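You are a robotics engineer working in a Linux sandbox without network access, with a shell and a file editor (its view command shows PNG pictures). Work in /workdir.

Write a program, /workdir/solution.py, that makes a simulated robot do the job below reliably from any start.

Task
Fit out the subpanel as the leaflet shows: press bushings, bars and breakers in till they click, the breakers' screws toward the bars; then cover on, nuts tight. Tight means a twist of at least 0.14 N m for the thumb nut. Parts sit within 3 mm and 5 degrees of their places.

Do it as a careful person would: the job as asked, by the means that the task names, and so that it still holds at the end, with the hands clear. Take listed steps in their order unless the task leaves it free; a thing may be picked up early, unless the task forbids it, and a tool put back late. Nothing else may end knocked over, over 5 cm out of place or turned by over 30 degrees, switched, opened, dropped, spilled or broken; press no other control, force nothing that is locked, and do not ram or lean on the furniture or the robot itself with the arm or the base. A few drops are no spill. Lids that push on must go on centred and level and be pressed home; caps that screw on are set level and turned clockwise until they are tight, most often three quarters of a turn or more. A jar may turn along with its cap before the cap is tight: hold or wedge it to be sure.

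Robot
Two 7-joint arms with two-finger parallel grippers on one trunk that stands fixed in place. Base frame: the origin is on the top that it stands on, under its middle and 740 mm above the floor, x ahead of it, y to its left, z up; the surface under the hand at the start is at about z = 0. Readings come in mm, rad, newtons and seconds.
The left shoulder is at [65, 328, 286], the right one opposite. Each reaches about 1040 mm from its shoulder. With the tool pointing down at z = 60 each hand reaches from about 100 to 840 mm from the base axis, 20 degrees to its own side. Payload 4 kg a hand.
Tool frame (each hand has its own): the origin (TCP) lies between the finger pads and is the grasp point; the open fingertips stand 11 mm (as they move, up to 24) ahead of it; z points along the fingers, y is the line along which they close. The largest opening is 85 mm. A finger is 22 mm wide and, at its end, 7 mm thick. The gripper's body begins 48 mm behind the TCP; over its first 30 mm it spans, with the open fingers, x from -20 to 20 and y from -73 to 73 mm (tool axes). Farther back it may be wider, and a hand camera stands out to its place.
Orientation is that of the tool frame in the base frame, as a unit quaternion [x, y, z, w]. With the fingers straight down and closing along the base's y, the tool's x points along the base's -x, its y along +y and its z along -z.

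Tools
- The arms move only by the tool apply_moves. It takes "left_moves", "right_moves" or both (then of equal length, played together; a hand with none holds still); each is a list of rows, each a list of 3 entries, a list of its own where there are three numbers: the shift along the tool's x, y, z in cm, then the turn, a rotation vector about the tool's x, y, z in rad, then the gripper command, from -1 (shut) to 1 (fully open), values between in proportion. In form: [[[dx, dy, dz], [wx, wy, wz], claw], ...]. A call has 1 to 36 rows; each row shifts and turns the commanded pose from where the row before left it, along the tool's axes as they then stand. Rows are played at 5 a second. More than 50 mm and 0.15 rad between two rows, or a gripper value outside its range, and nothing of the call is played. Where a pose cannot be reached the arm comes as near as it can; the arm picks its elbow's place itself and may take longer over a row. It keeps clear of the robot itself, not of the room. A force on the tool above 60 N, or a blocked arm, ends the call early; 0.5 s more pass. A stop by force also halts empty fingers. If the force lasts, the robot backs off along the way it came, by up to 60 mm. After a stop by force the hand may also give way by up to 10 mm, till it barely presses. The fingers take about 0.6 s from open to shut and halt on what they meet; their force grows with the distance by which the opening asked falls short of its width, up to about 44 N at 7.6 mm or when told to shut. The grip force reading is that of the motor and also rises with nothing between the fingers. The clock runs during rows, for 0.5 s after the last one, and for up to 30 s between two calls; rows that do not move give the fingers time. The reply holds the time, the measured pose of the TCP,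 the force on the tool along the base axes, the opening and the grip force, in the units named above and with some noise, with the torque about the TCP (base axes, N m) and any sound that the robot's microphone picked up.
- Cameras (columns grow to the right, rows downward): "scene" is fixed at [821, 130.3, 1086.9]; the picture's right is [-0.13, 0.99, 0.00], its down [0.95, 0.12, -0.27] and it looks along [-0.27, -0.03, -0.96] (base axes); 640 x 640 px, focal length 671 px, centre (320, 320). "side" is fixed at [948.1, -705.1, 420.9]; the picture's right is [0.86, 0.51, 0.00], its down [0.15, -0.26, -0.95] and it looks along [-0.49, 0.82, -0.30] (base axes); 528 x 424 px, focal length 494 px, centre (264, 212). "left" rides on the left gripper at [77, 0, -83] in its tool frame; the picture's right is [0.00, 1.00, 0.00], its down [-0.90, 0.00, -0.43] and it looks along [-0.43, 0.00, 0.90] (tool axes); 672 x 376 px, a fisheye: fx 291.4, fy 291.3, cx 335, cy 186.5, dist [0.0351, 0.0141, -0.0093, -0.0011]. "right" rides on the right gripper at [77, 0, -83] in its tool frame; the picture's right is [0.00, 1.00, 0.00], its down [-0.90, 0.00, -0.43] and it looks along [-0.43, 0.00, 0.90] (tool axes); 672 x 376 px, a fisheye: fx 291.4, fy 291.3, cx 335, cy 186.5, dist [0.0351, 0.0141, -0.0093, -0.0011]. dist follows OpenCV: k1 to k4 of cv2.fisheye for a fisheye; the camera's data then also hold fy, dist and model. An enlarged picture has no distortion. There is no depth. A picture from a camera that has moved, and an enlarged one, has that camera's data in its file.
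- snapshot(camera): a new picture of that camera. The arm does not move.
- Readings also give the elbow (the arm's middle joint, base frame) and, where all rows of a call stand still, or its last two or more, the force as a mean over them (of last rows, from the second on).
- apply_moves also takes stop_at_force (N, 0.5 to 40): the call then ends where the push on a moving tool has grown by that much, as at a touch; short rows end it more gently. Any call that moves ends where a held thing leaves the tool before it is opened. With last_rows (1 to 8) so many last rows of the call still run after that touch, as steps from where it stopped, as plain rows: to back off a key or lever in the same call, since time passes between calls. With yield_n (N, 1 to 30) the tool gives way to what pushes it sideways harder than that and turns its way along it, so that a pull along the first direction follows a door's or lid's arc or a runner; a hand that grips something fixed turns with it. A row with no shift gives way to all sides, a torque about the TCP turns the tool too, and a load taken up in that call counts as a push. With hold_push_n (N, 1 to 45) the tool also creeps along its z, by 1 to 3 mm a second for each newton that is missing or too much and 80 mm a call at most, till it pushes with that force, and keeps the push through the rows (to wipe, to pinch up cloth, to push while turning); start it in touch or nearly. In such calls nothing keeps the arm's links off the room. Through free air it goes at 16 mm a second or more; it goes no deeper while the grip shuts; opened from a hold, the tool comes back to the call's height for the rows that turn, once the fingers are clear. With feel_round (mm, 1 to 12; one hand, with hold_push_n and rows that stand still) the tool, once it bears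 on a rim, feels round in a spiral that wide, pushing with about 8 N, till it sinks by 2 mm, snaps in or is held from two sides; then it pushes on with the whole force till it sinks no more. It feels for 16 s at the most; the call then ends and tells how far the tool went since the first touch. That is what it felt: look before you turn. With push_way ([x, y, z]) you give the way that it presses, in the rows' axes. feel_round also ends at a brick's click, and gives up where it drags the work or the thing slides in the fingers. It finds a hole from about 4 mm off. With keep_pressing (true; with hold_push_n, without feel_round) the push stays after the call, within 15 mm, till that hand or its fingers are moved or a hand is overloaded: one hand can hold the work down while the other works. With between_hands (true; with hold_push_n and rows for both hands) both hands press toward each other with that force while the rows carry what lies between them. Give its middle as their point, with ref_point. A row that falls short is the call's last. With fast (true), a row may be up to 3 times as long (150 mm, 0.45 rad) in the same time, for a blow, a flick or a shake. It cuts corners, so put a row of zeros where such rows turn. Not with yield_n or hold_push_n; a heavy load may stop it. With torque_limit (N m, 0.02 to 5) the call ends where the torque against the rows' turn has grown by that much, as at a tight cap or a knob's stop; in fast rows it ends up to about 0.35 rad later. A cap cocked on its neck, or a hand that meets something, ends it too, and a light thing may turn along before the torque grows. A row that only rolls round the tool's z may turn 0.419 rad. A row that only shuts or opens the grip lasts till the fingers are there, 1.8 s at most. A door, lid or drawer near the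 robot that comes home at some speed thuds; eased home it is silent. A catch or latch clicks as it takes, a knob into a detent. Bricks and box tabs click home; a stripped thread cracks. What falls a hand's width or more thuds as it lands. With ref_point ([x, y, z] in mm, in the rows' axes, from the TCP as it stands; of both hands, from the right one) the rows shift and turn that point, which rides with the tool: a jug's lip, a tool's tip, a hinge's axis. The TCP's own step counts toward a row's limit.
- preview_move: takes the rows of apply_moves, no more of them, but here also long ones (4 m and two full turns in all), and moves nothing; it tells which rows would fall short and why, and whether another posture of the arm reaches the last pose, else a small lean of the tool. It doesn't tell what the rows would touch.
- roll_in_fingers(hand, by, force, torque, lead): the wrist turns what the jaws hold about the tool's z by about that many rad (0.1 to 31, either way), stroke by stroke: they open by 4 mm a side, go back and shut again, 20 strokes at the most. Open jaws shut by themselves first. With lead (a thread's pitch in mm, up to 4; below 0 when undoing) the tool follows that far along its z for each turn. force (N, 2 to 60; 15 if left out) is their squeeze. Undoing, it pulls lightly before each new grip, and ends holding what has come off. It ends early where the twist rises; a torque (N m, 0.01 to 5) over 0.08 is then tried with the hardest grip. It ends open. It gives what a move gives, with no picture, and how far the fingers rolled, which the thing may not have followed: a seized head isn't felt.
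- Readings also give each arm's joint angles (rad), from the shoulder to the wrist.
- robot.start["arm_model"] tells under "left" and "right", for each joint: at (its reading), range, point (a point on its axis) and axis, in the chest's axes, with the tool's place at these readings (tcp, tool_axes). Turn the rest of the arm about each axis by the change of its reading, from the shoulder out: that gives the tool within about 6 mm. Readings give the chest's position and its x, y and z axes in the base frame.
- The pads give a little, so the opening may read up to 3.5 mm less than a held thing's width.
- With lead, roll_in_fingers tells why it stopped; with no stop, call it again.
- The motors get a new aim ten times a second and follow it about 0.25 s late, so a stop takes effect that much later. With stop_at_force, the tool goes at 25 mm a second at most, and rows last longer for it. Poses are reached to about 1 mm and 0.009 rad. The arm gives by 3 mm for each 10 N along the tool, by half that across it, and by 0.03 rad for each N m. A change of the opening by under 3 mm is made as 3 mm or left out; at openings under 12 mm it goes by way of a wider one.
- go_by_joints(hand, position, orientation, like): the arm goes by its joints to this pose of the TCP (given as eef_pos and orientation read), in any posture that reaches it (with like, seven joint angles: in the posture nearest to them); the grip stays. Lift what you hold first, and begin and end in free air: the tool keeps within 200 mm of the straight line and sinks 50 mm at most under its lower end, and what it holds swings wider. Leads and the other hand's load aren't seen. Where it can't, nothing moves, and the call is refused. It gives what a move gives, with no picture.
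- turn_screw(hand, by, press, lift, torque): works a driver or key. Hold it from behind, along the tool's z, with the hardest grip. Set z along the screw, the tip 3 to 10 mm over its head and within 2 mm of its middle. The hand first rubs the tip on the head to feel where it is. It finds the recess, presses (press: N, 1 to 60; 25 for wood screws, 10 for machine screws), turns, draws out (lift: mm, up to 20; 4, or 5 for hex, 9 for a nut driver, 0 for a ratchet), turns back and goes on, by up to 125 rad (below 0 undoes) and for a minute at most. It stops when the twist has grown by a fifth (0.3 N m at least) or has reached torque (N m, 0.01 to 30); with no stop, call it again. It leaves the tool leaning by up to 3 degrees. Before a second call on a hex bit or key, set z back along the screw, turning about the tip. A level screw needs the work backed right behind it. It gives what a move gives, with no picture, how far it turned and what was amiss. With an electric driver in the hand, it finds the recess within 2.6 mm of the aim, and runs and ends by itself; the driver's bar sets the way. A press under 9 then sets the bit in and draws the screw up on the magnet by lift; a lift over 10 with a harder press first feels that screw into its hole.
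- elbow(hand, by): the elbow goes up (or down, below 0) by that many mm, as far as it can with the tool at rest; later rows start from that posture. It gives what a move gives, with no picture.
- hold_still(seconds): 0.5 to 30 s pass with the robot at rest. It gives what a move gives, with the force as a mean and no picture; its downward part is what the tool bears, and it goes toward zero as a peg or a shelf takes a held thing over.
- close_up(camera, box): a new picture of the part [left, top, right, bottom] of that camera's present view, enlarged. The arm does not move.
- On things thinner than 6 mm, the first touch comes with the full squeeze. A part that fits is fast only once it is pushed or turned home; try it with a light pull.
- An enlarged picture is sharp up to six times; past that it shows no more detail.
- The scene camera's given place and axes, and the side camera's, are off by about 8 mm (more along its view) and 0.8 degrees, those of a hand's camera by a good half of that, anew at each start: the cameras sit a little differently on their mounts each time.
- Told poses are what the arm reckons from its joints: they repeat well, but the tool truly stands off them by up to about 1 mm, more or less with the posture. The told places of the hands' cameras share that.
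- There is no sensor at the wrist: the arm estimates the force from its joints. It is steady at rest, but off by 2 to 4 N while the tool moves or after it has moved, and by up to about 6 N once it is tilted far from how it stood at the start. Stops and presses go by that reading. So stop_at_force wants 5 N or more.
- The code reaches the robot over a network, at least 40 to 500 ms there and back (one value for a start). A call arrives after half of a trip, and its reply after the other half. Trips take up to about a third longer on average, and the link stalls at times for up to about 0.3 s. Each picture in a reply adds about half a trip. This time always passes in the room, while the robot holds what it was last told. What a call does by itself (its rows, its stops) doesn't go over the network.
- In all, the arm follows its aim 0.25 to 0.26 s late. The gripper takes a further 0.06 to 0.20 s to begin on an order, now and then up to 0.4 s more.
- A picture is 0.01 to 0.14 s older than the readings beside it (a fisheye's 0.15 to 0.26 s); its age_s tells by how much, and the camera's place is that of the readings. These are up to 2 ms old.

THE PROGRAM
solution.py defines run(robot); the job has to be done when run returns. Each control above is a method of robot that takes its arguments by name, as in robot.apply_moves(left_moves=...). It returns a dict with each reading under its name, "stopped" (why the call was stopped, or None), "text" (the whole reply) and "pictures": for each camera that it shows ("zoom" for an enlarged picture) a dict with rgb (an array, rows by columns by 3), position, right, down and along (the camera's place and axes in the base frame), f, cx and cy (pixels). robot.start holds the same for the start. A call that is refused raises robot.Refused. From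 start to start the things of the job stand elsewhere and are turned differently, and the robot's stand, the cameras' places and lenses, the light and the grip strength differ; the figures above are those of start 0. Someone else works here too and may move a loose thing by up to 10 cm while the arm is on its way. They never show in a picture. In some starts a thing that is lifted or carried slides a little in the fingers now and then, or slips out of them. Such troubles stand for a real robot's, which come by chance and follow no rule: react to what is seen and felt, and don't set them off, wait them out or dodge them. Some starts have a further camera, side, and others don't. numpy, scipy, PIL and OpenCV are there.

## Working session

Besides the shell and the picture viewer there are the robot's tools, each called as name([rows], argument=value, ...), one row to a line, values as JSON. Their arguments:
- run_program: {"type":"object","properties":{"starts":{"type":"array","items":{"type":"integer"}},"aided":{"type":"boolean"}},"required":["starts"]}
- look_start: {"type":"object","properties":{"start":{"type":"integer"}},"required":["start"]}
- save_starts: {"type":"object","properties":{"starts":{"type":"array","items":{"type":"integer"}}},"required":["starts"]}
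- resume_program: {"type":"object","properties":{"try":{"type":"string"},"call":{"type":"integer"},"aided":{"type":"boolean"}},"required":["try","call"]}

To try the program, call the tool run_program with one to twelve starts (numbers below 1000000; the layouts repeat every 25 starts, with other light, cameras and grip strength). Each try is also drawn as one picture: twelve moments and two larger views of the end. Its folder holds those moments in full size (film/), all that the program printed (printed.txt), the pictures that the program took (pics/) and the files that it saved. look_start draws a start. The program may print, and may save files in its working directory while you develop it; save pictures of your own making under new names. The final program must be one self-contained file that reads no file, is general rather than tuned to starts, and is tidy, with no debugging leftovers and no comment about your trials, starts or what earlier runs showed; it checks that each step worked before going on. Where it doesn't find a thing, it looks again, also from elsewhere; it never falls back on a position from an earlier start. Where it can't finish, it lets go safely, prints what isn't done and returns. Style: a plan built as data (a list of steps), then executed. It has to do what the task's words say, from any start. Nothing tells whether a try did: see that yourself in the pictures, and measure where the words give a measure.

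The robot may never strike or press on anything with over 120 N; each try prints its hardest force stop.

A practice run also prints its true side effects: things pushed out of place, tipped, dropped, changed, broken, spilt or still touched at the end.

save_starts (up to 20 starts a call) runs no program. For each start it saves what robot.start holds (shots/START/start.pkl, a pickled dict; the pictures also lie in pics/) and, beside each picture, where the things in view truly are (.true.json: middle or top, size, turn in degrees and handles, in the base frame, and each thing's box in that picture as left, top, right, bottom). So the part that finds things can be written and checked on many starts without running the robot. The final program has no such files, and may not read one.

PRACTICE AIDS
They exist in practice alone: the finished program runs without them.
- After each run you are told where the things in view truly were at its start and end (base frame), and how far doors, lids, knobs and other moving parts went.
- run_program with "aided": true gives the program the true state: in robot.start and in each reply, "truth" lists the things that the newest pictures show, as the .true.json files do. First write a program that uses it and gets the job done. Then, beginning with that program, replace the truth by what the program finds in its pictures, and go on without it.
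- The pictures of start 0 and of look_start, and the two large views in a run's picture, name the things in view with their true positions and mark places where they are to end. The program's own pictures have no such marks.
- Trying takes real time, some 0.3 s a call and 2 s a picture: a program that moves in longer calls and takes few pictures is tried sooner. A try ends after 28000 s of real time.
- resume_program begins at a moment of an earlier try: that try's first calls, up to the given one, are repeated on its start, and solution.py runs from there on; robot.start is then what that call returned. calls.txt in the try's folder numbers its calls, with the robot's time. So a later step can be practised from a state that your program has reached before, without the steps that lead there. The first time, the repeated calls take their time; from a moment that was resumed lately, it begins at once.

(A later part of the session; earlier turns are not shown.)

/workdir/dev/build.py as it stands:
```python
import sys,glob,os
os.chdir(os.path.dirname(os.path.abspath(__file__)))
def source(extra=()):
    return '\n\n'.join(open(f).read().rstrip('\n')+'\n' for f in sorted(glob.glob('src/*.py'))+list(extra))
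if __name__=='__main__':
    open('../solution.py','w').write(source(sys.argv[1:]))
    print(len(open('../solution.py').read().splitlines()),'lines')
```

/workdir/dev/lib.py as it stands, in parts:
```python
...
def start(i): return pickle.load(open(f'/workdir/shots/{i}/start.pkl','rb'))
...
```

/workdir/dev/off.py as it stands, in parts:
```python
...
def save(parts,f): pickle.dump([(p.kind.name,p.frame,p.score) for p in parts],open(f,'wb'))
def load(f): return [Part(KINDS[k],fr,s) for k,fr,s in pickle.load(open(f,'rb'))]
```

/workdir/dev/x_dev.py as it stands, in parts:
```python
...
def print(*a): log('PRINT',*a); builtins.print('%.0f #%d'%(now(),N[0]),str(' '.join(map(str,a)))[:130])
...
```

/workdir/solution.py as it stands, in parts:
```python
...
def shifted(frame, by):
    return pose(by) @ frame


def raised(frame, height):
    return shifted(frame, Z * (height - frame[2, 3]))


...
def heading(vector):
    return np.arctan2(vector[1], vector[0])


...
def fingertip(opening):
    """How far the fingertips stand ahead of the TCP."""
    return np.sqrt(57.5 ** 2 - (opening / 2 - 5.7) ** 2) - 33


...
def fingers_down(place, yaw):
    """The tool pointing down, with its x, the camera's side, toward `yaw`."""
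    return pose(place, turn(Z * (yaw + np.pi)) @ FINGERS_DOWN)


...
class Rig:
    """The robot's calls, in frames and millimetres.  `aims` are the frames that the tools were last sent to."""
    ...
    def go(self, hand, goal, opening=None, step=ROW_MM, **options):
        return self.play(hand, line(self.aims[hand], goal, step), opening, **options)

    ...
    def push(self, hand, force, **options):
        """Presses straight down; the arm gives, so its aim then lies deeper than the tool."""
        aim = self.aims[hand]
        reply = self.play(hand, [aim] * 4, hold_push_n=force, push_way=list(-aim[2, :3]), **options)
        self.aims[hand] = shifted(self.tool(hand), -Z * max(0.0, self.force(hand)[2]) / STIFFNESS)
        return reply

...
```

run_program(starts=[200,201,203,208,209,210,211,214,218,219,220,223], aided=false)

```text
start 200: the program ran to its end; ended at 1784 s after 712 calls; force stops 0; side effects: none; picture: runs/029_start200/film.png
truly, at the start (base frame, mm): subpanel cover middle [455.0, -202.0, 36.0], turned 180.0 degrees; cable bushing middle [627.0, -117.0, 22.0], turned 78.0 degrees; cable bushing middle [610.0, 10.0, 22.0], turned 90.0 degrees; cable bushing middle [621.0, -38.0, 22.0], turned 8.0 degrees; neutral terminal bar middle [610.0, 255.0, 25.0], turned 90.0 degrees; ground terminal bar middle [648.0, 372.0, 21.0], turned -142.0 degrees; double breaker middle [390.0, 355.0, 47.0], turned 90.0 degrees; grey single breaker middle [287.0, 309.0, 20.0], turned 180.0 degrees; black single breaker middle [515.0, 330.0, 47.0], turned 90.0 degrees; black single breaker middle [390.0, 220.0, 47.0], turned 90.0 degrees; white single breaker middle [515.0, 220.0, 47.0], turned 90.0 degrees; grey single breaker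 middle [497.0, 467.0, 12.0], turned -31.0 degrees; black single breaker middle [515.0, 275.0, 47.0], turned 90.0 degrees; thumb nut middle [603.0, 79.0, 20.0], turned -168.0 degrees; thumb nut middle [610.0, 177.0, 20.0], turned 90.0 degrees; subpanel box middle [435.0, 50.0, 49.0], turned 90.0 degrees
truly, at the end (base frame, mm): subpanel cover middle [435.0, 51.0, 80.0], turned -90.0 degrees; cable bushing middle [367.0, -25.0, 24.0], turned 144.0 degrees; cable bushing middle [367.0, 35.0, 24.0], turned 25.0 degrees; cable bushing middle [367.0, 95.0, 24.0], turned 68.0 degrees; neutral terminal bar middle [504.0, 21.0, 32.0], turned 90.0 degrees; ground terminal bar middle [504.0, 121.0, 32.0], turned 90.0 degrees; double breaker middle [435.0, -26.0, 59.0], turned 90.0 degrees; grey single breaker middle [435.0, 114.0, 59.0], turned 90.0 degrees; black single breaker middle [435.0, 38.0, 59.0], turned 90.0 degrees; black single breaker middle [435.0, 63.0, 59.0], turned 90.0 degrees; white single breaker middle [435.0, 89.0, 59.0], turned 90.0 degrees; grey single breaker middle [435.0, 12.0, 59.0], turned 90.0 degrees; black single breaker middle [434.0, 139.0, 59.0], turned 90.0 degrees; thumb nut middle [517.0, -57.0, 77.0], turned 177.0 degrees; thumb nut middle [352.0, 158.0, 77.0], turned 68.0 degrees; scrap tray middle [300.0, 495.0, 13.0], turned 90.0 degrees
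bushing 1: the right hand shut to 0.0 mm, not on the bushing
15 A breaker in slot 5: stopped in row 4 (left hand): the held thing left the tool; the commanded pose is now the measured one
20 A breaker in slot 7: stopped in row 5 (left hand): the held thing left the tool; the commanded pose is now the measured one
15 A breaker in slot 8: stopped in row 6 (right hand): the held thing left the tool; the commanded pose is now the measured one
15 A breaker in slot 8: stopped in row 4 (left hand): the held thing left the tool; the commanded pose is now the measured one
The subpanel is fitted out.

start 201: the program ran to its end; ended at 1487 s after 686 calls; force stops 0; side effects: none; picture: runs/029_start201/film.png
truly, at the start (base frame, mm): subpanel cover middle [606.0, -175.0, 36.0], turned -135.0 degrees; cable bushing middle [656.0, 22.0, 22.0], turned -87.0 degrees; cable bushing middle [703.0, -33.0, 22.0], turned 50.0 degrees; cable bushing middle [472.0, 123.0, 22.0], turned -147.0 degrees; neutral terminal bar middle [392.0, 258.0, 25.0], turned 135.0 degrees; ground terminal bar middle [251.0, 375.0, 7.0], turned 24.0 degrees; double breaker middle [166.0, 173.0, 47.0], turned 135.0 degrees; grey single breaker middle [223.0, 117.0, 47.0], turned 135.0 degrees; black single breaker middle [272.0, 244.0, 47.0], turned 135.0 degrees; black single breaker middle [262.0, 78.0, 47.0], turned 135.0 degrees; white single breaker middle [350.0, 166.0, 47.0], turned 135.0 degrees; grey single breaker middle [207.0, 310.0, 23.0], turned 135.0 degrees; black single breaker middle [311.0, 205.0, 47.0], turned 135.0 degrees; thumb nut middle [518.0, 149.0, 20.0], turned 131.0 degrees; thumb nut middle [448.0, 203.0, 20.0], turned 135.0 degrees; leaflet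 middle [287.0, -253.0, 133.0], turned 132.0 degrees
truly, at the end (base frame, mm): subpanel cover middle [413.0, -11.0, 80.0], turned -45.0 degrees; cable bushing middle [375.0, -70.0, 24.0], turned -98.0 degrees; cable bushing middle [333.0, -27.0, 24.0], turned 174.0 degrees; cable bushing middle [418.0, -112.0, 24.0], turned -159.0 degrees; neutral terminal bar middle [483.0, 17.0, 32.0], turned -45.0 degrees; ground terminal bar middle [412.0, 87.0, 32.0], turned 135.0 degrees; double breaker middle [467.0, -65.0, 59.0], turned 135.0 degrees; grey single breaker middle [440.0, -38.0, 59.0], turned 135.0 degrees; black single breaker middle [350.0, 52.0, 59.0], turned 135.0 degrees; black single breaker middle [422.0, -20.0, 59.0], turned 135.0 degrees; white single breaker middle [386.0, 16.0, 59.0], turned 135.0 degrees; grey single breaker middle [368.0, 34.0, 59.0], turned 135.0 degrees; black single breaker middle [404.0, -2.0, 60.0], turned 134.0 degrees; thumb nut middle [547.0, -29.0, 77.0], turned 120.0 degrees; thumb nut middle [279.0, 7.0, 77.0], turned 124.0 degrees
truly, parts that move: flat sample box inner wall turns from 90 (shut) to 0 (open) degrees: 0 at the start, 0 to 0 on the way, 0 at the end
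20 A breaker in slot 7: the right hand has no free way down
20 A breaker in slot 7: the right hand has no free way down
20 A breaker in slot 7: the right hand has no free way down
20 A breaker in slot 7: the left hand did not get to the 20 A breaker: stopped in row 7 (left hand): the force on the tool changed by as much as was asked; the commanded pose now lies on the row's line, as far along as the tool got
thumb nut 1: stopped in row 4 (left hand): the held thing left the tool; the commanded pose is now the measured one
The subpanel is fitted out.

start 203: the program ran to its end; ended at 1428 s after 627 calls; force stops 0; side effects: none; picture: runs/029_start203/film.png
truly, at the start (base frame, mm): subpanel cover middle [455.0, -202.0, 36.0], turned -180.0 degrees; cable bushing middle [633.0, -112.0, 22.0], turned 122.0 degrees; cable bushing middle [610.0, 10.0, 22.0], turned 90.0 degrees; cable bushing middle [629.0, -169.0, 22.0], turned -143.0 degrees; neutral terminal bar middle [572.0, 81.0, 21.0], turned 77.0 degrees; ground terminal bar middle [669.0, 335.0, 7.0], turned -93.0 degrees; double breaker middle [390.0, 355.0, 47.0], turned 90.0 degrees; grey single breaker middle [390.0, 275.0, 47.0], turned 90.0 degrees; black single breaker middle [514.0, 369.0, 47.0], turned -91.0 degrees; black single breaker middle [390.0, 220.0, 47.0], turned 90.0 degrees; white single breaker middle [515.0, 220.0, 47.0], turned 90.0 degrees; grey single breaker middle [522.0, 427.0, 22.0], turned 90.0 degrees; black single breaker middle [430.0, 453.0, 12.0], turned 102.0 degrees; thumb nut middle [571.0, 291.0, 20.0], turned 57.0 degrees; thumb nut middle [569.0, 9.0, 20.0], turned -156.0 degrees; leaflet middle [160.0, 0.0, 133.0], turned 91.0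 degrees
truly, at the end (base frame, mm): subpanel cover middle [435.0, 51.0, 80.0], turned -90.0 degrees; cable bushing middle [367.0, 95.0, 24.0], turned -171.0 degrees; cable bushing middle [367.0, -25.0, 24.0], turned 44.0 degrees; cable bushing middle [367.0, 35.0, 24.0], turned -80.0 degrees; neutral terminal bar middle [504.0, 20.0, 32.0], turned -90.0 degrees; ground terminal bar middle [504.0, 120.0, 32.0], turned -90.0 degrees; double breaker middle [435.0, -26.0, 59.0], turned 90.0 degrees; grey single breaker middle [435.0, 12.0, 59.0], turned 90.0 degrees; black single breaker middle [435.0, 37.0, 59.0], turned 90.0 degrees; black single breaker middle [435.0, 63.0, 59.0], turned 90.0 degrees; white single breaker middle [435.0, 88.0, 59.0], turned 90.0 degrees; grey single breaker middle [435.0, 114.0, 59.0], turned 90.0 degrees; black single breaker middle [435.0, 139.0, 59.0], turned 90.0 degrees; thumb nut middle [353.0, 158.0, 77.0], turned 42.0 degrees; thumb nut middle [517.0, -58.0, 77.0], turned -164.0 degrees; scrap tray middle [300.0, 495.0, 13.0], turned 90.0 degrees
truly, parts that move: flat sample box inner wall turns from 90 (shut) to 0 (open) degrees: 0 at the start, 0 to 0 on the way, 0 at the end
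15 A breaker in slot 8: stopped in row 5 (left hand): the held thing left the tool; the commanded pose is now the measured one
The subpanel is fitted out.

start 208: the program ran to its end; ended at 1412 s after 600 calls; force stops 0; side effects: none; picture: runs/029_start208/film.png
truly, at the start (base frame, mm): subpanel cover middle [455.0, -302.0, 36.0], turned 180.0 degrees; cable bushing middle [568.0, -149.0, 22.0], turned 42.0 degrees; cable bushing middle [572.0, 16.0, 22.0], turned -11.0 degrees; cable bushing middle [618.0, -17.0, 22.0], turned -168.0 degrees; neutral terminal bar middle [609.0, 174.0, 21.0], turned 138.0 degrees; ground terminal bar middle [620.0, 298.0, 21.0], turned 76.0 degrees; double breaker middle [360.0, 251.0, 39.0], turned -81.0 degrees; grey single breaker middle [390.0, 175.0, 47.0], turned 90.0 degrees; black single breaker middle [515.0, 230.0, 47.0], turned 90.0 degrees; black single breaker middle [390.0, 120.0, 47.0], turned 90.0 degrees; white single breaker middle [515.0, 120.0, 47.0], turned 90.0 degrees; grey single breaker middle [474.0, 328.0, 22.0], turned 90.0 degrees; black single breaker middle [515.0, 175.0, 47.0], turned 90.0 degrees; thumb nut middle [566.0, -82.0, 20.0], turned -161.0 degrees; thumb nut middle [578.0, 79.0, 20.0], turned 75.0 degrees; subpanel box middle [435.0, -50.0, 49.0], turned 90.0 degrees
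truly, at the end (base frame, mm): subpanel cover middle [435.0, -51.0, 80.0], turned -90.0 degrees; cable bushing middle [367.0, -5.0, 24.0], turned 58.0 degrees; cable bushing middle [366.0, -125.0, 24.0], turned -24.0 degrees; cable bushing middle [366.0, -65.0, 24.0], turned 130.0 degrees; neutral terminal bar middle [503.0, -80.0, 32.0], turned -90.0 degrees; ground terminal bar middle [504.0, 20.0, 32.0], turned -90.0 degrees; double breaker middle [434.0, -126.0, 59.0], turned 90.0 degrees; grey single breaker middle [434.0, -88.0, 59.0], turned 90.0 degrees; black single breaker middle [434.0, -63.0, 59.0], turned 90.0 degrees; black single breaker middle [435.0, 39.0, 59.0], turned 90.0 degrees; white single breaker middle [435.0, -12.0, 59.0], turned 90.0 degrees; grey single breaker middle [435.0, 13.0, 59.0], turned 90.0 degrees; black single breaker middle [434.0, -38.0, 59.0], turned 90.0 degrees; thumb nut middle [516.0, -158.0, 77.0], turned -164.0 degrees; thumb nut middle [353.0, 58.0, 77.0], turned 56.0 degrees
The subpanel is fitted out.

start 209: the program ran to its end; ended at 1496 s after 580 calls; force stops 0; side effects: none; picture: runs/029_start209/film.png
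truly, at the start (base frame, mm): subpanel cover middle [455.0, -202.0, 36.0], turned -180.0 degrees; cable bushing middle [616.0, 11.0, 22.0], turned -100.0 degrees; cable bushing middle [568.0, -73.0, 22.0], turned -171.0 degrees; cable bushing middle [610.0, 70.0, 22.0], turned 90.0 degrees; neutral terminal bar middle [610.0, 255.0, 25.0], turned 90.0 degrees; ground terminal bar middle [662.0, 251.0, 18.0], turned 139.0 degrees; double breaker middle [340.0, 361.0, 39.0], turned -3.0 degrees; grey single breaker middle [375.0, 268.0, 26.0], turned 95.0 degrees; black single breaker middle [515.0, 330.0, 47.0], turned 90.0 degrees; black single breaker middle [390.0, 220.0, 47.0], turned 90.0 degrees; white single breaker middle [515.0, 220.0, 47.0], turned 90.0 degrees; grey single breaker middle [515.0, 385.0, 47.0], turned 90.0 degrees; black single breaker middle [517.0, 464.0, 12.0], turned -65.0 degrees; thumb nut middle [628.0, 146.0, 20.0], turned -42.0 degrees; thumb nut middle [532.0, 284.0, 20.0], turned -50.0 degrees; subpanel box middle [435.0, 50.0, 49.0], turned 90.0 degrees
truly, at the end (base frame, mm): subpanel cover middle [436.0, 51.0, 80.0], turned -90.0 degrees; cable bushing middle [368.0, 35.0, 24.0], turned -159.0 degrees; cable bushing middle [368.0, 95.0, 24.0], turned -136.0 degrees; cable bushing middle [368.0, -25.0, 24.0], turned 24.0 degrees; neutral terminal bar middle [505.0, 21.0, 32.0], turned 90.0 degrees; ground terminal bar middle [505.0, 121.0, 32.0], turned -90.0 degrees; double breaker middle [436.0, -26.0, 59.0], turned 90.0 degrees; grey single breaker middle [436.0, 114.0, 59.0], turned 90.0 degrees; black single breaker middle [436.0, 38.0, 59.0], turned 90.0 degrees; black single breaker middle [436.0, 63.0, 59.0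], turned 90.0 degrees; white single breaker middle [436.0, 89.0, 59.0], turned 90.0 degrees; grey single breaker middle [436.0, 12.0, 59.0], turned 90.0 degrees; black single breaker middle [436.0, 139.0, 59.0], turned 90.0 degrees; thumb nut middle [518.0, -57.0, 77.0], turned -63.0 degrees; thumb nut middle [354.0, 158.0, 77.0], turned -67.0 degrees; scrap tray middle [300.0, 495.0, 13.0], turned 90.0 degrees
The subpanel is fitted out.

start 210: the program ran to its end; ended at 1715 s after 651 calls; force stops 0; side effects: none; picture: runs/029_start210/film.png
truly, at the start (base frame, mm): subpanel cover middle [455.0, -302.0, 36.0], turned -180.0 degrees; cable bushing middle [617.0, -216.0, 22.0], turned 139.0 degrees; cable bushing middle [595.0, -118.0, 22.0], turned -65.0 degrees; cable bushing middle [590.0, -29.0, 22.0], turned 3.0 degrees; neutral terminal bar middle [610.0, 155.0, 25.0], turned 90.0 degrees; ground terminal bar middle [565.0, 354.0, 7.0], turned -171.0 degrees; double breaker middle [390.0, 255.0, 47.0], turned 90.0 degrees; grey single breaker middle [390.0, 175.0, 47.0], turned 90.0 degrees; black single breaker middle [515.0, 230.0, 47.0], turned 90.0 degrees; black single breaker middle [418.0, 122.0, 26.0], turned 103.0 degrees; white single breaker middle [515.0, 120.0, 47.0], turned 90.0 degrees; grey single breaker middle [451.0, 329.0, 20.0], turned 90.0 degrees; black single breaker middle [515.0, 175.0, 47.0], turned 90.0 degrees; thumb nut middle [573.0, 45.0, 20.0], turned -15.0 degrees; thumb nut middle [610.0, 77.0, 20.0], turned 90.0 degrees; subpanel box middle [435.0, -50.0, 49.0], turned 90.0 degrees
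truly, at the end (base frame, mm): subpanel cover middle [436.0, -49.0, 80.0], turned 90.0 degrees; cable bushing middle [367.0, -65.0, 24.0], turned 165.0 degrees; cable bushing middle [367.0, -5.0, 24.0], turned 1.0 degrees; cable bushing middle [368.0, -125.0, 24.0], turned -158.0 degrees; neutral terminal bar middle [504.0, -80.0, 32.0], turned 90.0 degrees; ground terminal bar middle [504.0, 20.0, 32.0], turned -90.0 degrees; double breaker middle [436.0, -126.0, 59.0], turned 90.0 degrees; grey single breaker middle [435.0, -88.0, 59.0], turned 90.0 degrees; black single breaker middle [435.0, -63.0, 59.0], turned 90.0 degrees; black single breaker middle [435.0, 39.0, 59.0], turned 90.0 degrees; white single breaker middle [435.0, -12.0, 59.0], turned 90.0 degrees; grey single breaker middle [435.0, 13.0, 59.0], turned 90.0 degrees; black single breaker middle [435.0, -38.0, 59.0], turned 90.0 degrees; thumb nut middle [518.0, -158.0, 77.0], turned -31.0 degrees; thumb nut middle [353.0, 58.0, 77.0], turned 71.0 degrees
bushing 1: stopped in row 6 (left hand): the held thing left the tool; the commanded pose is now the measured one
ground bar: stopped in row 20 (left hand): the held thing left the tool; the commanded pose is now the measured one
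The subpanel is fitted out.

start 211: the program ran to its end; ended at 1362 s after 640 calls; force stops 0; side effects: none; picture: runs/029_start211/film.png
truly, at the start (base frame, mm): subpanel cover middle [250.0, -182.0, 36.0], turned 135.0 degrees; cable bushing middle [448.0, -158.0, 22.0], turned 156.0 degrees; cable bushing middle [494.0, -106.0, 22.0], turned 61.0 degrees; cable bushing middle [525.0, -157.0, 22.0], turned 52.0 degrees; neutral terminal bar middle [682.0, 32.0, 25.0], turned 45.0 degrees; ground terminal bar middle [809.0, 216.0, 7.0], turned 48.0 degrees; double breaker middle [570.0, 285.0, 39.0], turned -108.0 degrees; grey single breaker middle [541.0, 202.0, 47.0], turned 45.0 degrees; black single breaker middle [631.0, 213.0, 26.0], turned -117.0 degrees; black single breaker middle [502.0, 163.0, 47.0], turned 45.0 degrees; white single breaker middle [576.0, -15.0, 26.0], turned -49.0 degrees; grey single breaker middle [719.0, 271.0, 12.0], turned -107.0 degrees; black single breaker middle [629.0, 113.0, 47.0], turned 45.0 degrees; thumb nut middle [590.0, -60.0, 20.0], turned 45.0 degrees; thumb nut middle [560.0, -113.0, 20.0], turned 33.0 degrees; leaflet middle [265.0, 228.0, 133.0], turned 39.0 degrees
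truly, at the end (base frame, mm): subpanel cover middle [414.0, 11.0, 80.0], turned 45.0 degrees; cable bushing middle [313.0, 6.0, 24.0], turned 169.0 degrees; cable bushing middle [398.0, 91.0, 24.0], turned 80.0 degrees; cable bushing middle [356.0, 48.0, 24.0], turned 70.0 degrees; neutral terminal bar middle [442.0, -59.0, 32.0], turned 45.0 degrees; ground terminal bar middle [513.0, 11.0, 32.0], turned 45.0 degrees; double breaker middle [361.0, -43.0, 59.0], turned 45.0 degrees; grey single breaker middle [388.0, -16.0, 59.0], turned 45.0 degrees; black single breaker middle [477.0, 73.0, 59.0], turned 45.0 degrees; black single breaker middle [406.0, 2.0, 59.0], turned 45.0 degrees; white single breaker middle [441.0, 38.0, 59.0], turned 45.0 degrees; grey single breaker middle [459.0, 55.0, 59.0], turned 45.0 degrees; black single breaker middle [424.0, 20.0, 59.0], turned 45.0 degrees; thumb nut middle [396.0, -124.0, 77.0], turned 36.0 degrees; thumb nut middle [433.0, 145.0, 77.0], turned 12.0 degrees
The subpanel is fitted out.

start 214: the program ran to its end; ended at 1368 s after 618 calls; force stops 0; side effects: none; picture: runs/029_start214/film.png
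truly, at the start (base frame, mm): subpanel cover middle [455.0, -102.0, 36.0], turned -180.0 degrees; cable bushing middle [593.0, 48.0, 22.0], turned -171.0 degrees; cable bushing middle [621.0, 218.0, 22.0], turned 109.0 degrees; cable bushing middle [568.0, 164.0, 22.0], turned -154.0 degrees; neutral terminal bar middle [576.0, 442.0, 21.0], turned -114.0 degrees; ground terminal bar middle [549.0, 552.0, 7.0], turned -66.0 degrees; double breaker middle [390.0, 455.0, 47.0], turned 90.0 degrees; grey single breaker middle [390.0, 375.0, 47.0], turned 90.0 degrees; black single breaker middle [490.0, 400.0, 26.0], turned -62.0 degrees; black single breaker middle [390.0, 320.0, 47.0], turned 90.0 degrees; white single breaker middle [515.0, 320.0, 47.0], turned 90.0 degrees; grey single breaker middle [493.0, 505.0, 26.0], turned 49.0 degrees; black single breaker middle [426.0, 545.0, 20.0], turned 90.0 degrees; thumb nut middle [570.0, 227.0, 20.0], turned 101.0 degrees; thumb nut middle [583.0, 357.0, 20.0], turned 53.0 degrees; subpanel box middle [435.0, 150.0, 49.0], turned 90.0 degrees
truly, at the end (base frame, mm): subpanel cover middle [436.0, 151.0, 80.0], turned -90.0 degrees; cable bushing middle [367.0, 195.0, 24.0], turned -116.0 degrees; cable bushing middle [367.0, 75.0, 24.0], turned 53.0 degrees; cable bushing middle [367.0, 135.0, 24.0], turned -156.0 degrees; neutral terminal bar middle [504.0, 121.0, 32.0], turned -90.0 degrees; ground terminal bar middle [504.0, 221.0, 32.0], turned -90.0 degrees; double breaker middle [435.0, 74.0, 59.0], turned 90.0 degrees; grey single breaker middle [435.0, 113.0, 59.0], turned 90.0 degrees; black single breaker middle [435.0, 163.0, 59.0], turned 90.0 degrees; black single breaker middle [435.0, 138.0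, 59.0], turned 90.0 degrees; white single breaker middle [435.0, 189.0, 59.0], turned 90.0 degrees; grey single breaker middle [435.0, 214.0, 59.0], turned 90.0 degrees; black single breaker middle [435.0, 240.0, 59.0], turned 90.0 degrees; thumb nut middle [517.0, 43.0, 77.0], turned 85.0 degrees; thumb nut middle [353.0, 258.0, 77.0], turned 35.0 degrees; scrap tray middle [300.0, 595.0, 13.0], turned 90.0 degrees
20 A breaker in slot 7: the left hand did not get to the 20 A breaker: stopped in row 6 (left hand): the force on the tool changed by as much as was asked; the commanded pose now lies on the row's line, as far along as the tool got
The subpanel is fitted out.

start 218: the program ran to its end; ended at 1669 s after 669 calls; force stops 0; side effects: none; picture: runs/029_start218/film.png
truly, at the start (base frame, mm): subpanel cover middle [455.0, -302.0, 36.0], turned 180.0 degrees; cable bushing middle [591.0, -98.0, 22.0], turned -146.0 degrees; cable bushing middle [624.0, -224.0, 22.0], turned 69.0 degrees; cable bushing middle [627.0, -34.0, 22.0], turned 171.0 degrees; neutral terminal bar middle [588.0, 151.0, 21.0], turned 69.0 degrees; ground terminal bar middle [650.0, 192.0, 21.0], turned -132.0 degrees; double breaker middle [390.0, 255.0, 47.0], turned 90.0 degrees; grey single breaker middle [390.0, 197.0, 26.0], turned -106.0 degrees; black single breaker middle [479.0, 217.0, 26.0], turned 106.0 degrees; black single breaker middle [390.0, 120.0, 47.0], turned 90.0 degrees; white single breaker middle [515.0, 120.0, 47.0], turned 90.0 degrees; grey single breaker middle [453.0, 352.0, 18.0], turned 99.0 degrees; black single breaker middle [535.0, 293.0, 26.0], turned 139.0 degrees; thumb nut middle [595.0, 249.0, 20.0],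 turned 133.0 degrees; thumb nut middle [586.0, 65.0, 20.0], turned -96.0 degrees; subpanel box middle [435.0, -50.0, 49.0], turned 90.0 degrees
truly, at the end (base frame, mm): subpanel cover middle [435.0, -50.0, 80.0], turned 90.0 degrees; cable bushing middle [367.0, -5.0, 24.0], turned 161.0 degrees; cable bushing middle [367.0, -65.0, 24.0], turned 133.0 degrees; cable bushing middle [367.0, -125.0, 24.0], turned 141.0 degrees; neutral terminal bar middle [504.0, -80.0, 32.0], turned -90.0 degrees; ground terminal bar middle [504.0, 20.0, 32.0], turned 90.0 degrees; double breaker middle [435.0, -126.0, 59.0], turned 90.0 degrees; grey single breaker middle [435.0, 14.0, 59.0], turned 90.0 degrees; black single breaker middle [435.0, -37.0, 59.0], turned 90.0 degrees; black single breaker middle [435.0, -63.0, 59.0], turned 90.0 degrees; white single breaker middle [435.0, -12.0, 59.0], turned 90.0 degrees; grey single breaker middle [435.0, -88.0, 59.0], turned 90.0 degrees; black single breaker middle [435.0, 39.0, 59.0], turned 90.0 degrees; thumb nut middle [353.0, 58.0, 77.0], turned 116.0 degrees; thumb nut middle [517.0, -158.0, 77.0], turned -115.0 degrees
The subpanel is fitted out.

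start 219: the program ran to its end; ended at 1503 s after 708 calls; force stops 0; side effects: none; picture: runs/029_start219/film.png
truly, at the start (base frame, mm): subpanel cover middle [285.0, -146.0, 36.0], turned 135.0 degrees; cable bushing middle [407.0, -248.0, 22.0], turned 36.0 degrees; cable bushing middle [545.0, -106.0, 22.0], turned 45.0 degrees; cable bushing middle [663.0, -23.0, 22.0], turned 145.0 degrees; neutral terminal bar middle [768.0, 127.0, 21.0], turned -132.0 degrees; ground terminal bar middle [810.0, 87.0, 19.0], turned -58.0 degrees; double breaker middle [608.0, 318.0, 39.0], turned -95.0 degrees; grey single breaker middle [576.0, 237.0, 47.0], turned 45.0 degrees; black single breaker middle [679.0, 178.0, 26.0], turned -33.0 degrees; black single breaker middle [537.0, 198.0, 47.0], turned 45.0 degrees; white single breaker middle [626.0, 110.0, 47.0], turned 45.0 degrees; grey single breaker middle [742.0, 227.0, 47.0], turned 45.0 degrees; black single breaker middle [755.0, 295.0, 12.0], turned 4.0 degrees; thumb nut middle [614.0, 7.0, 20.0], turned -146.0 degrees; thumb nut middle [525.0, -66.0, 20.0], turned -26.0 degrees; leaflet middle [268.0, 223.0, 133.0], turned 41.0 degrees
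truly, at the end (base frame, mm): subpanel cover middle [450.0, 46.0, 80.0], turned 45.0 degrees; cable bushing middle [391.0, 84.0, 24.0], turned 60.0 degrees; cable bushing middle [349.0, 41.0, 24.0], turned 7.0 degrees; cable bushing middle [434.0, 126.0, 24.0], turned 156.0 degrees; neutral terminal bar middle [477.0, -24.0, 32.0], turned 45.0 degrees; ground terminal bar middle [548.0, 47.0, 32.0], turned -135.0 degrees; double breaker middle [396.0, -8.0, 59.0], turned 45.0 degrees; grey single breaker middle [423.0, 19.0, 59.0], turned 45.0 degrees; black single breaker middle [459.0, 55.0, 59.0], turned 45.0 degrees; black single breaker middle [441.0, 37.0, 59.0], turned 45.0 degrees; white single breaker middle [477.0, 73.0, 59.0], turned 45.0 degrees; grey single breaker middle [495.0, 91.0, 59.0], turned 45.0 degrees; black single breaker middle [513.0, 109.0, 59.0], turned 45.0 degrees; thumb nut middle [468.0, 181.0, 77.0], turned -154.0 degrees; thumb nut middle [431.0, -88.0, 77.0], turned -44.0 degrees
bushing 1: stopped in row 6 (right hand): the held thing left the tool; the commanded pose is now the measured one
30 A breaker in slot 6: stopped in row 4 (left hand): the held thing left the tool; the commanded pose is now the measured one
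The subpanel is fitted out.

start 220: the program ran to its end; ended at 1493 s after 683 calls; force stops 0; side effects: none; picture: runs/029_start220/film.png
truly, at the start (base frame, mm): subpanel cover middle [455.0, -302.0, 36.0], turned -180.0 degrees; cable bushing middle [611.0, -225.0, 22.0], turned -159.0 degrees; cable bushing middle [619.0, -129.0, 22.0], turned -179.0 degrees; cable bushing middle [610.0, -30.0, 22.0], turned 90.0 degrees; neutral terminal bar middle [610.0, 155.0, 25.0], turned 90.0 degrees; ground terminal bar middle [560.0, 261.0, 21.0], turned -156.0 degrees; double breaker middle [390.0, 255.0, 47.0], turned 90.0 degrees; grey single breaker middle [318.0, 200.0, 26.0], turned -179.0 degrees; black single breaker middle [414.0, 345.0, 19.0], turned 61.0 degrees; black single breaker middle [359.0, 130.0, 26.0], turned -85.0 degrees; white single breaker middle [515.0, 120.0, 47.0], turned 90.0 degrees; grey single breaker middle [485.0, 328.0, 21.0], turned 91.0 degrees; black single breaker middle [515.0, 175.0, 47.0], turned 90.0 degrees; thumb nut middle [610.0, 25.0, 20.0], turned 90.0 degrees; thumb nut middle [571.0, 69.0, 20.0], turned 28.0 degrees; subpanel box middle [435.0, -50.0, 49.0], turned 90.0 degrees
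truly, at the end (base frame, mm): subpanel cover middle [436.0, -49.0, 80.0], turned -90.0 degrees; cable bushing middle [367.0, -5.0, 24.0], turned -156.0 degrees; cable bushing middle [367.0, -65.0, 24.0], turned -113.0 degrees; cable bushing middle [367.0, -125.0, 24.0], turned 35.0 degrees; neutral terminal bar middle [504.0, -80.0, 32.0], turned 90.0 degrees; ground terminal bar middle [504.0, 20.0, 32.0], turned 90.0 degrees; double breaker middle [435.0, -126.0, 59.0], turned 90.0 degrees; grey single breaker middle [435.0, 14.0, 59.0], turned 90.0 degrees; black single breaker middle [435.0, 39.0, 59.0], turned 90.0 degrees; black single breaker middle [435.0, -37.0, 59.0], turned 90.0 degrees; white single breaker middle [435.0, -12.0, 59.0], turned 90.0 degrees; grey single breaker middle [435.0, -88.0, 59.0], turned 90.0 degrees; black single breaker middle [435.0, -63.0, 59.0], turned 90.0 degrees; thumb nut middle [353.0, 58.0, 77.0], turned 72.0 degrees; thumb nut middle [517.0, -158.0, 77.0], turned 19.0 degrees
20 A breaker in slot 3: stopped in row 5 (left hand): the held thing left the tool; the commanded pose is now the measured one
The subpanel is fitted out.

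start 223: the program ran to its end; ended at 1687 s after 749 calls; force stops 0; side effects: none; picture: runs/029_start223/film.png
truly, at the start (base frame, mm): subpanel cover middle [250.0, -182.0, 36.0], turned 135.0 degrees; cable bushing middle [405.0, -280.0, 22.0], turned -64.0 degrees; cable bushing middle [677.0, 16.0, 22.0], turned 11.0 degrees; cable bushing middle [482.0, -182.0, 22.0], turned 86.0 degrees; neutral terminal bar middle [639.0, -41.0, 21.0], turned -58.0 degrees; ground terminal bar middle [765.0, 200.0, 7.0], turned 146.0 degrees; double breaker middle [597.0, 258.0, 47.0], turned 45.0 degrees; grey single breaker middle [518.0, 192.0, 26.0], turned -13.0 degrees; black single breaker middle [686.0, 160.0, 26.0], turned 67.0 degrees; black single breaker middle [520.0, 312.0, 22.0], turned 135.0 degrees; white single breaker middle [655.0, 62.0, 26.0], turned 119.0 degrees; grey single breaker middle [736.0, 278.0, 12.0], turned -60.0 degrees; black single breaker middle [606.0, 134.0, 26.0], turned -132.0 degrees; thumb nut middle [581.0, -5.0, 20.0], turned -107.0 degrees; thumb nut middle [540.0, 126.0, 20.0], turned 152.0 degrees; leaflet middle [231.0, 184.0, 133.0], turned 41.0 degrees
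truly, at the end (base frame, mm): subpanel cover middle [413.0, 10.0, 80.0], turned 45.0 degrees; cable bushing middle [355.0, 48.0, 24.0], turned -54.0 degrees; cable bushing middle [397.0, 91.0, 24.0], turned -155.0 degrees; cable bushing middle [312.0, 6.0, 24.0], turned 96.0 degrees; neutral terminal bar middle [441.0, -59.0, 32.0], turned -135.0 degrees; ground terminal bar middle [512.0, 12.0, 32.0], turned 45.0 degrees; double breaker middle [360.0, -43.0, 59.0], turned 45.0 degrees; grey single breaker middle [458.0, 56.0, 59.0], turned 45.0 degrees; black single breaker middle [405.0, 2.0, 59.0], turned 45.0 degrees; black single breaker middle [422.0, 20.0, 59.0], turned 45.0 degrees; white single breaker middle [440.0, 38.0, 59.0], turned 45.0 degrees; grey single breaker middle [387.0, -16.0, 59.0], turned 45.0 degrees; black single breaker middle [476.0, 74.0, 59.0], turned 45.0 degrees; thumb nut middle [395.0, -123.0, 77.0], turned -112.0 degrees; thumb nut middle [432.0, 145.0, 77.0], turned 140.0 degrees
neutral bar: stopped in row 13 (left hand): the held thing left the tool; the commanded pose is now the measured one
20 A breaker in slot 3: stopped in row 4 (left hand): the held thing left the tool; the commanded pose is now the measured one
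The subpanel is fitted out.
```

```bash
cd /workdir; ls runs/029_start201 runs/029_start201/film; cat runs/029_start201/printed.txt; head -5 runs/029_start201/calls.txt | cut -c1-300; grep -c . runs/029_start201/calls.txt; grep -n -i "snap\|heard" runs/029_start201/calls.txt | head -20 | cut -c1-200
```

```text
runs/029_start201:
calls.txt
film
film.png
pics
printed.txt
solution.py

runs/029_start201/film:
00_0s.png
01_44s.png
02_131s.png
03_194s.png
04_278s.png
05_420s.png
06_600s.png
07_716s.png
08_801s.png
09_964s.png
10_1220s.png
11_1487s.png
20 A breaker in slot 7: the right hand has no free way down
20 A breaker in slot 7: the right hand has no free way down
20 A breaker in slot 7: the right hand has no free way down
20 A breaker in slot 7: the left hand did not get to the 20 A breaker: stopped in row 7 (left hand): the force on the tool changed by as much as was asked; the commanded pose now lies on the row's line, as far along as the tool got
thumb nut 1: stopped in row 4 (left hand): the held thing left the tool; the commanded pose is now the measured one
The subpanel is fitted out.
1 1.4 s apply_moves
2 5.3 s apply_moves
3 6.3 s apply_moves
4 13.3 s apply_moves
5 13.4 s snapshot
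686
5:5 13.4 s snapshot
33:33 66.0 s snapshot
73:73 146.7 s snapshot
106:106 194.0 s snapshot
140:140 246.8 s snapshot
175:175 304.6 s snapshot
225:225 397.9 s snapshot
258:258 446.6 s snapshot
290:290 494.2 s snapshot
322:322 540.9 s snapshot
379:379 631.9 s snapshot
410:410 680.9 s snapshot
425:425 716.0 s snapshot
434:434 738.8 s snapshot
443:443 760.6 s snapshot
465:465 801.4 s snapshot
482:482 829.7 s snapshot
528:528 913.1 s snapshot
560:560 965.5 s snapshot
587:587 1008.2 s snapshot
```

View /workdir/runs/029_start201/film.png

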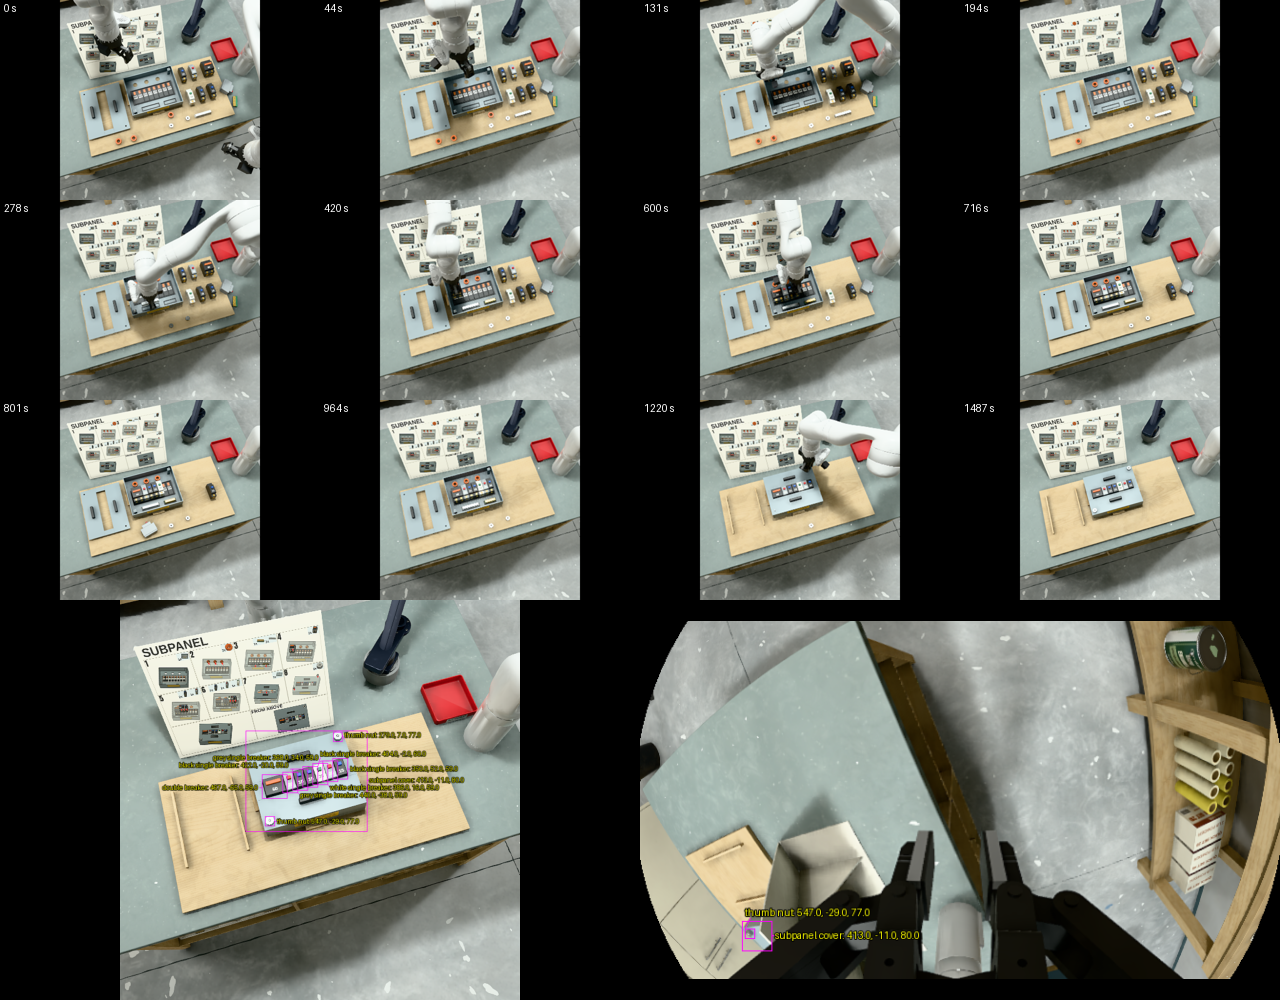

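```bash
cd /workdir/runs/029_start201; sed -n '290,380p' calls.txt | awk '{printf "%s %s %s | ", $1,$2,substr($4,1,5)} END{print ""}'; ls pics | grep png | awk -F_ '$1>=325 && $1<=470' | tr '\n' ' '; cd ..; for r in 02[3457]_start*; do [ -f $r/log.txt ] && echo -n "$r:$(grep -c 'heard: snap' $r/log.txt) "; done
```

```text
290 494.2 snaps | 291 494.5 close | 292 494.7 close | 293 495.0 close | 294 495.3 close | 295 503.1 apply | 296 504.6 apply | 297 505.5 apply | 298 505.6 close | 299 507.5 apply | 300 508.5 apply | 301 509.3 apply | 302 510.1 apply | 303 510.9 apply | 304 511.8 apply | 305 513.8 apply | 306 515.3 apply | 307 516.7 apply | 308 518.4 apply | 309 518.5 close | 310 520.1 close | 311 521.7 apply | 312 524.7 apply | 313 525.6 apply | 314 527.9 apply | 315 529.3 apply | 316 530.1 apply | 317 531.5 apply | 318 532.8 apply | 319 538.4 apply | 320 540.0 apply | 321 540.8 apply | 322 540.9 snaps | 323 541.1 close | 324 541.4 close | 325 541.7 close | 326 549.8 apply | 327 551.3 apply | 328 552.1 apply | 329 552.2 close | 330 564.7 apply | 331 565.7 apply | 332 566.5 apply | 333 568.4 apply | 334 570.1 apply | 335 571.5 apply | 336 574.2 apply | 337 574.3 close | 338 575.8 close | 339 578.1 apply | 340 581.1 apply | 341 582.7 apply | 342 584.1 apply | 343 584.9 apply | 344 585.8 apply | 345 587.2 apply | 346 588.0 apply | 347 588.8 apply | 348 590.1 apply | 349 591.6 apply | 350 592.5 apply | 351 594.0 apply | 352 594.8 apply | 353 595.6 apply | 354 597.4 apply | 355 598.2 apply | 356 599.0 apply | 357 600.3 apply | 358 601.1 apply | 359 601.9 apply | 360 603.8 apply | 361 604.6 apply | 362 606.1 apply | 363 607.5 apply | 364 608.7 apply | 365 609.7 apply | 366 610.5 apply | 367 611.3 apply | 368 611.5 close | 369 612.8 close | 370 614.4 apply | 371 618.2 apply |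 372 619.0 apply | 373 621.2 apply | 374 622.4 apply | 375 623.8 apply | 376 629.4 apply | 377 631.0 apply | 378 631.8 apply | 379 631.9 snaps | 380 632.2 close | 
327_scene.png 328_zoom.png 329_zoom.png 330_zoom.png 331_zoom.png 335_zoom.png 346_zoom.png 347_zoom.png 360_scene.png 361_zoom.png 362_zoom.png 363_zoom.png 367_zoom.png 376_zoom.png 377_zoom.png 408_zoom.png 409_zoom.png 419_scene.png 420_zoom.png 421_zoom.png 422_zoom.png 426_zoom.png 435_zoom.png 436_zoom.png 451_scene.png 452_zoom.png 453_zoom.png 454_zoom.png 460_zoom.png 466_scene.png 467_zoom.png 468_zoom.png 469_zoom.png 023_start12:12 023_start13:12 023_start14:12 023_start15:12 023_start16:12 023_start17:12 023_start2:12 023_start22:4 023_start23:4 023_start24:4 023_start3:12 023_start9:12 024_start25:3 024_start26:12 024_start27:12 024_start29:12 024_start30:12 024_start31:12 024_start32:12 024_start41:12 024_start45:12 024_start47:12 024_start48:12 024_start49:12 025_start50:12 025_start51:12 025_start53:12 025_start58:12 025_start59:12 025_start60:12 025_start61:12 025_start64:12 025_start68:12 025_start69:12 025_start70:12 025_start71:12 
```

```bash
cd /workdir/runs/029_start201/pics; python - <<'EOF'
from PIL import Image
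import numpy as np
ns=[367,376,377,408,409,436]
ims=[Image.open(f'{n}_zoom.png').convert('RGB').resize((520,520)) for n in ns]
c=Image.new('RGB',(1560,1040))
for k,i in enumerate(ims): c.paste(Image.fromarray((255*(np.array(i)/255)**.6).astype('uint8')),(k%3*520,k//3*520))
c.save('/workdir/dev/c.png')
EOF
```

```text
(no output)
```

View /workdir/dev/c.png

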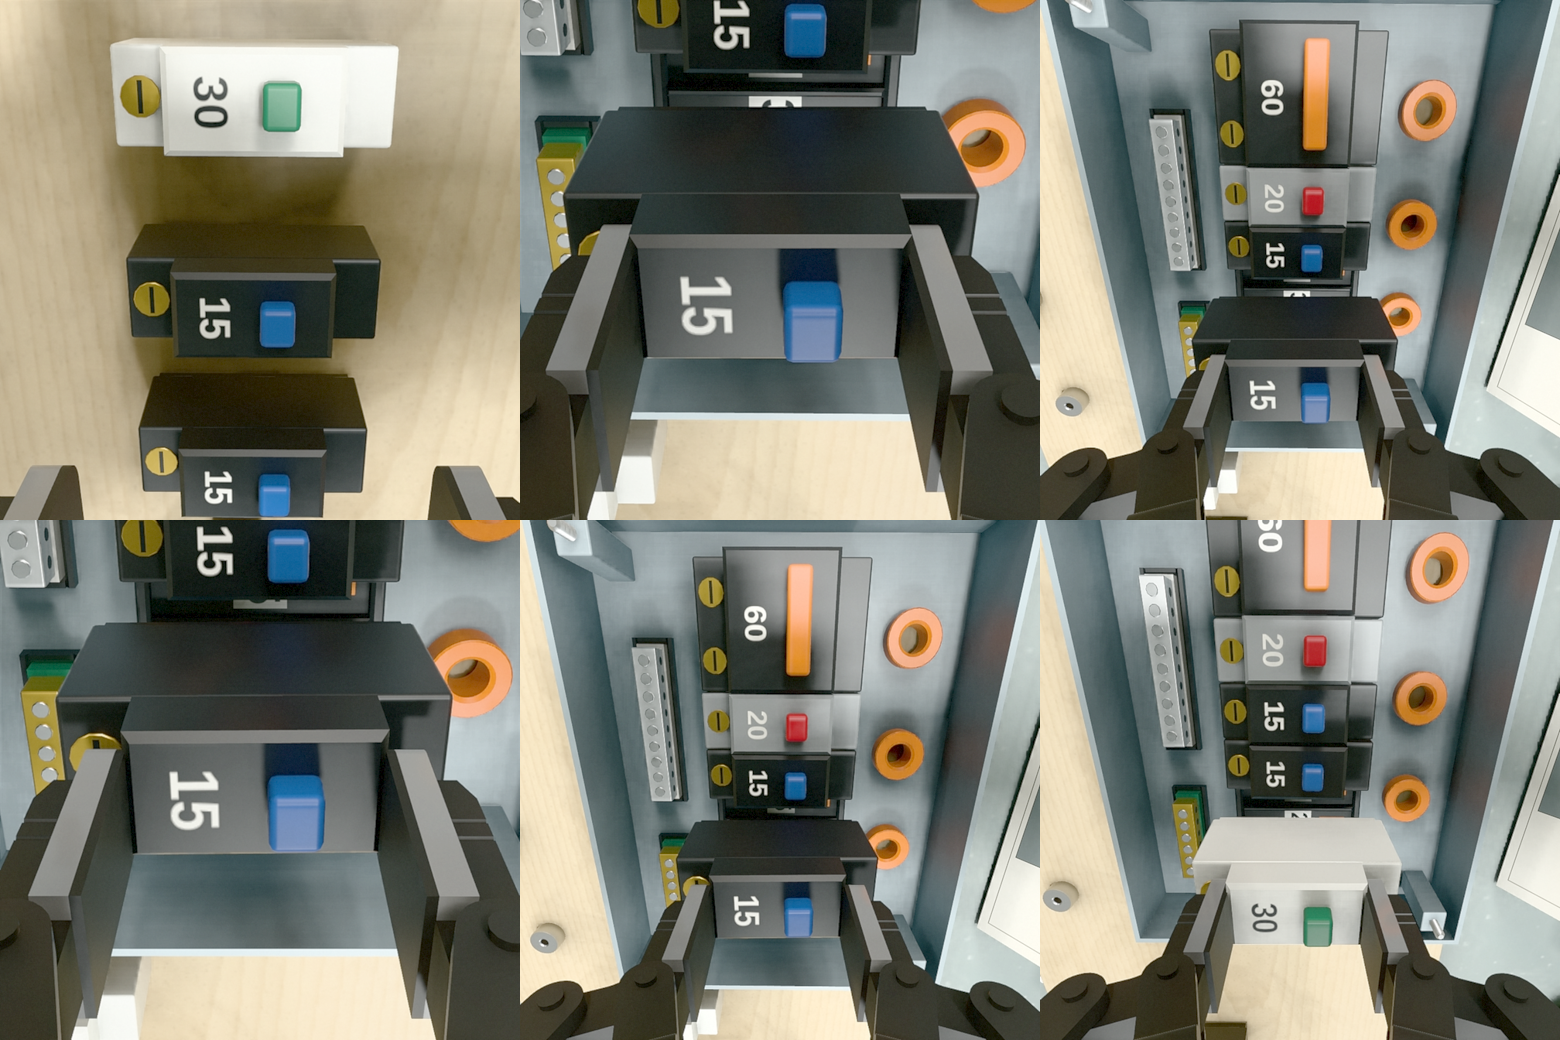

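```bash
cd /workdir/dev; export OMP_NUM_THREADS=1; cat > x_press.py <<'EOF'
def run(robot):
    import pickle
    if "arm_model" not in robot.start:
        robot.start["arm_model"] = pickle.load(open('/workdir/shots/0/start.pkl','rb'))["arm_model"]
    rig = Rig(robot); h = "right"
    tool = fingers_down(np.array([410.4, 4.4, 84.5 + fingertip(0)]), heading(rig.tool(h)[:3, 0]))
    def say(n, r): print(n, r["stopped"], r[h + "_eef_pos"], r[h + "_contact_force"], r["text"].partition("heard")[2][:40])
    say("over", rig.go(h, raised(tool, rig.tool(h)[2, 3]), 0))
    say("near", rig.go(h, shifted(tool, Z * 15), step=25))
    say("touch", rig.go(h, shifted(tool, -Z * 5), step=2.5, stop_at_force=7))
    for f in (15, 30, 40): say(f, rig.push(h, f))
    rig.go(h, shifted(tool, Z * 150), step=25)
EOF
python build.py x_press.py; tail -3 ../solution.py
```

```text
2602 lines
    say("touch", rig.go(h, shifted(tool, -Z * 5), step=2.5, stop_at_force=7))
    for f in (15, 30, 40): say(f, rig.push(h, f))
    rig.go(h, shifted(tool, Z * 150), step=25)
```

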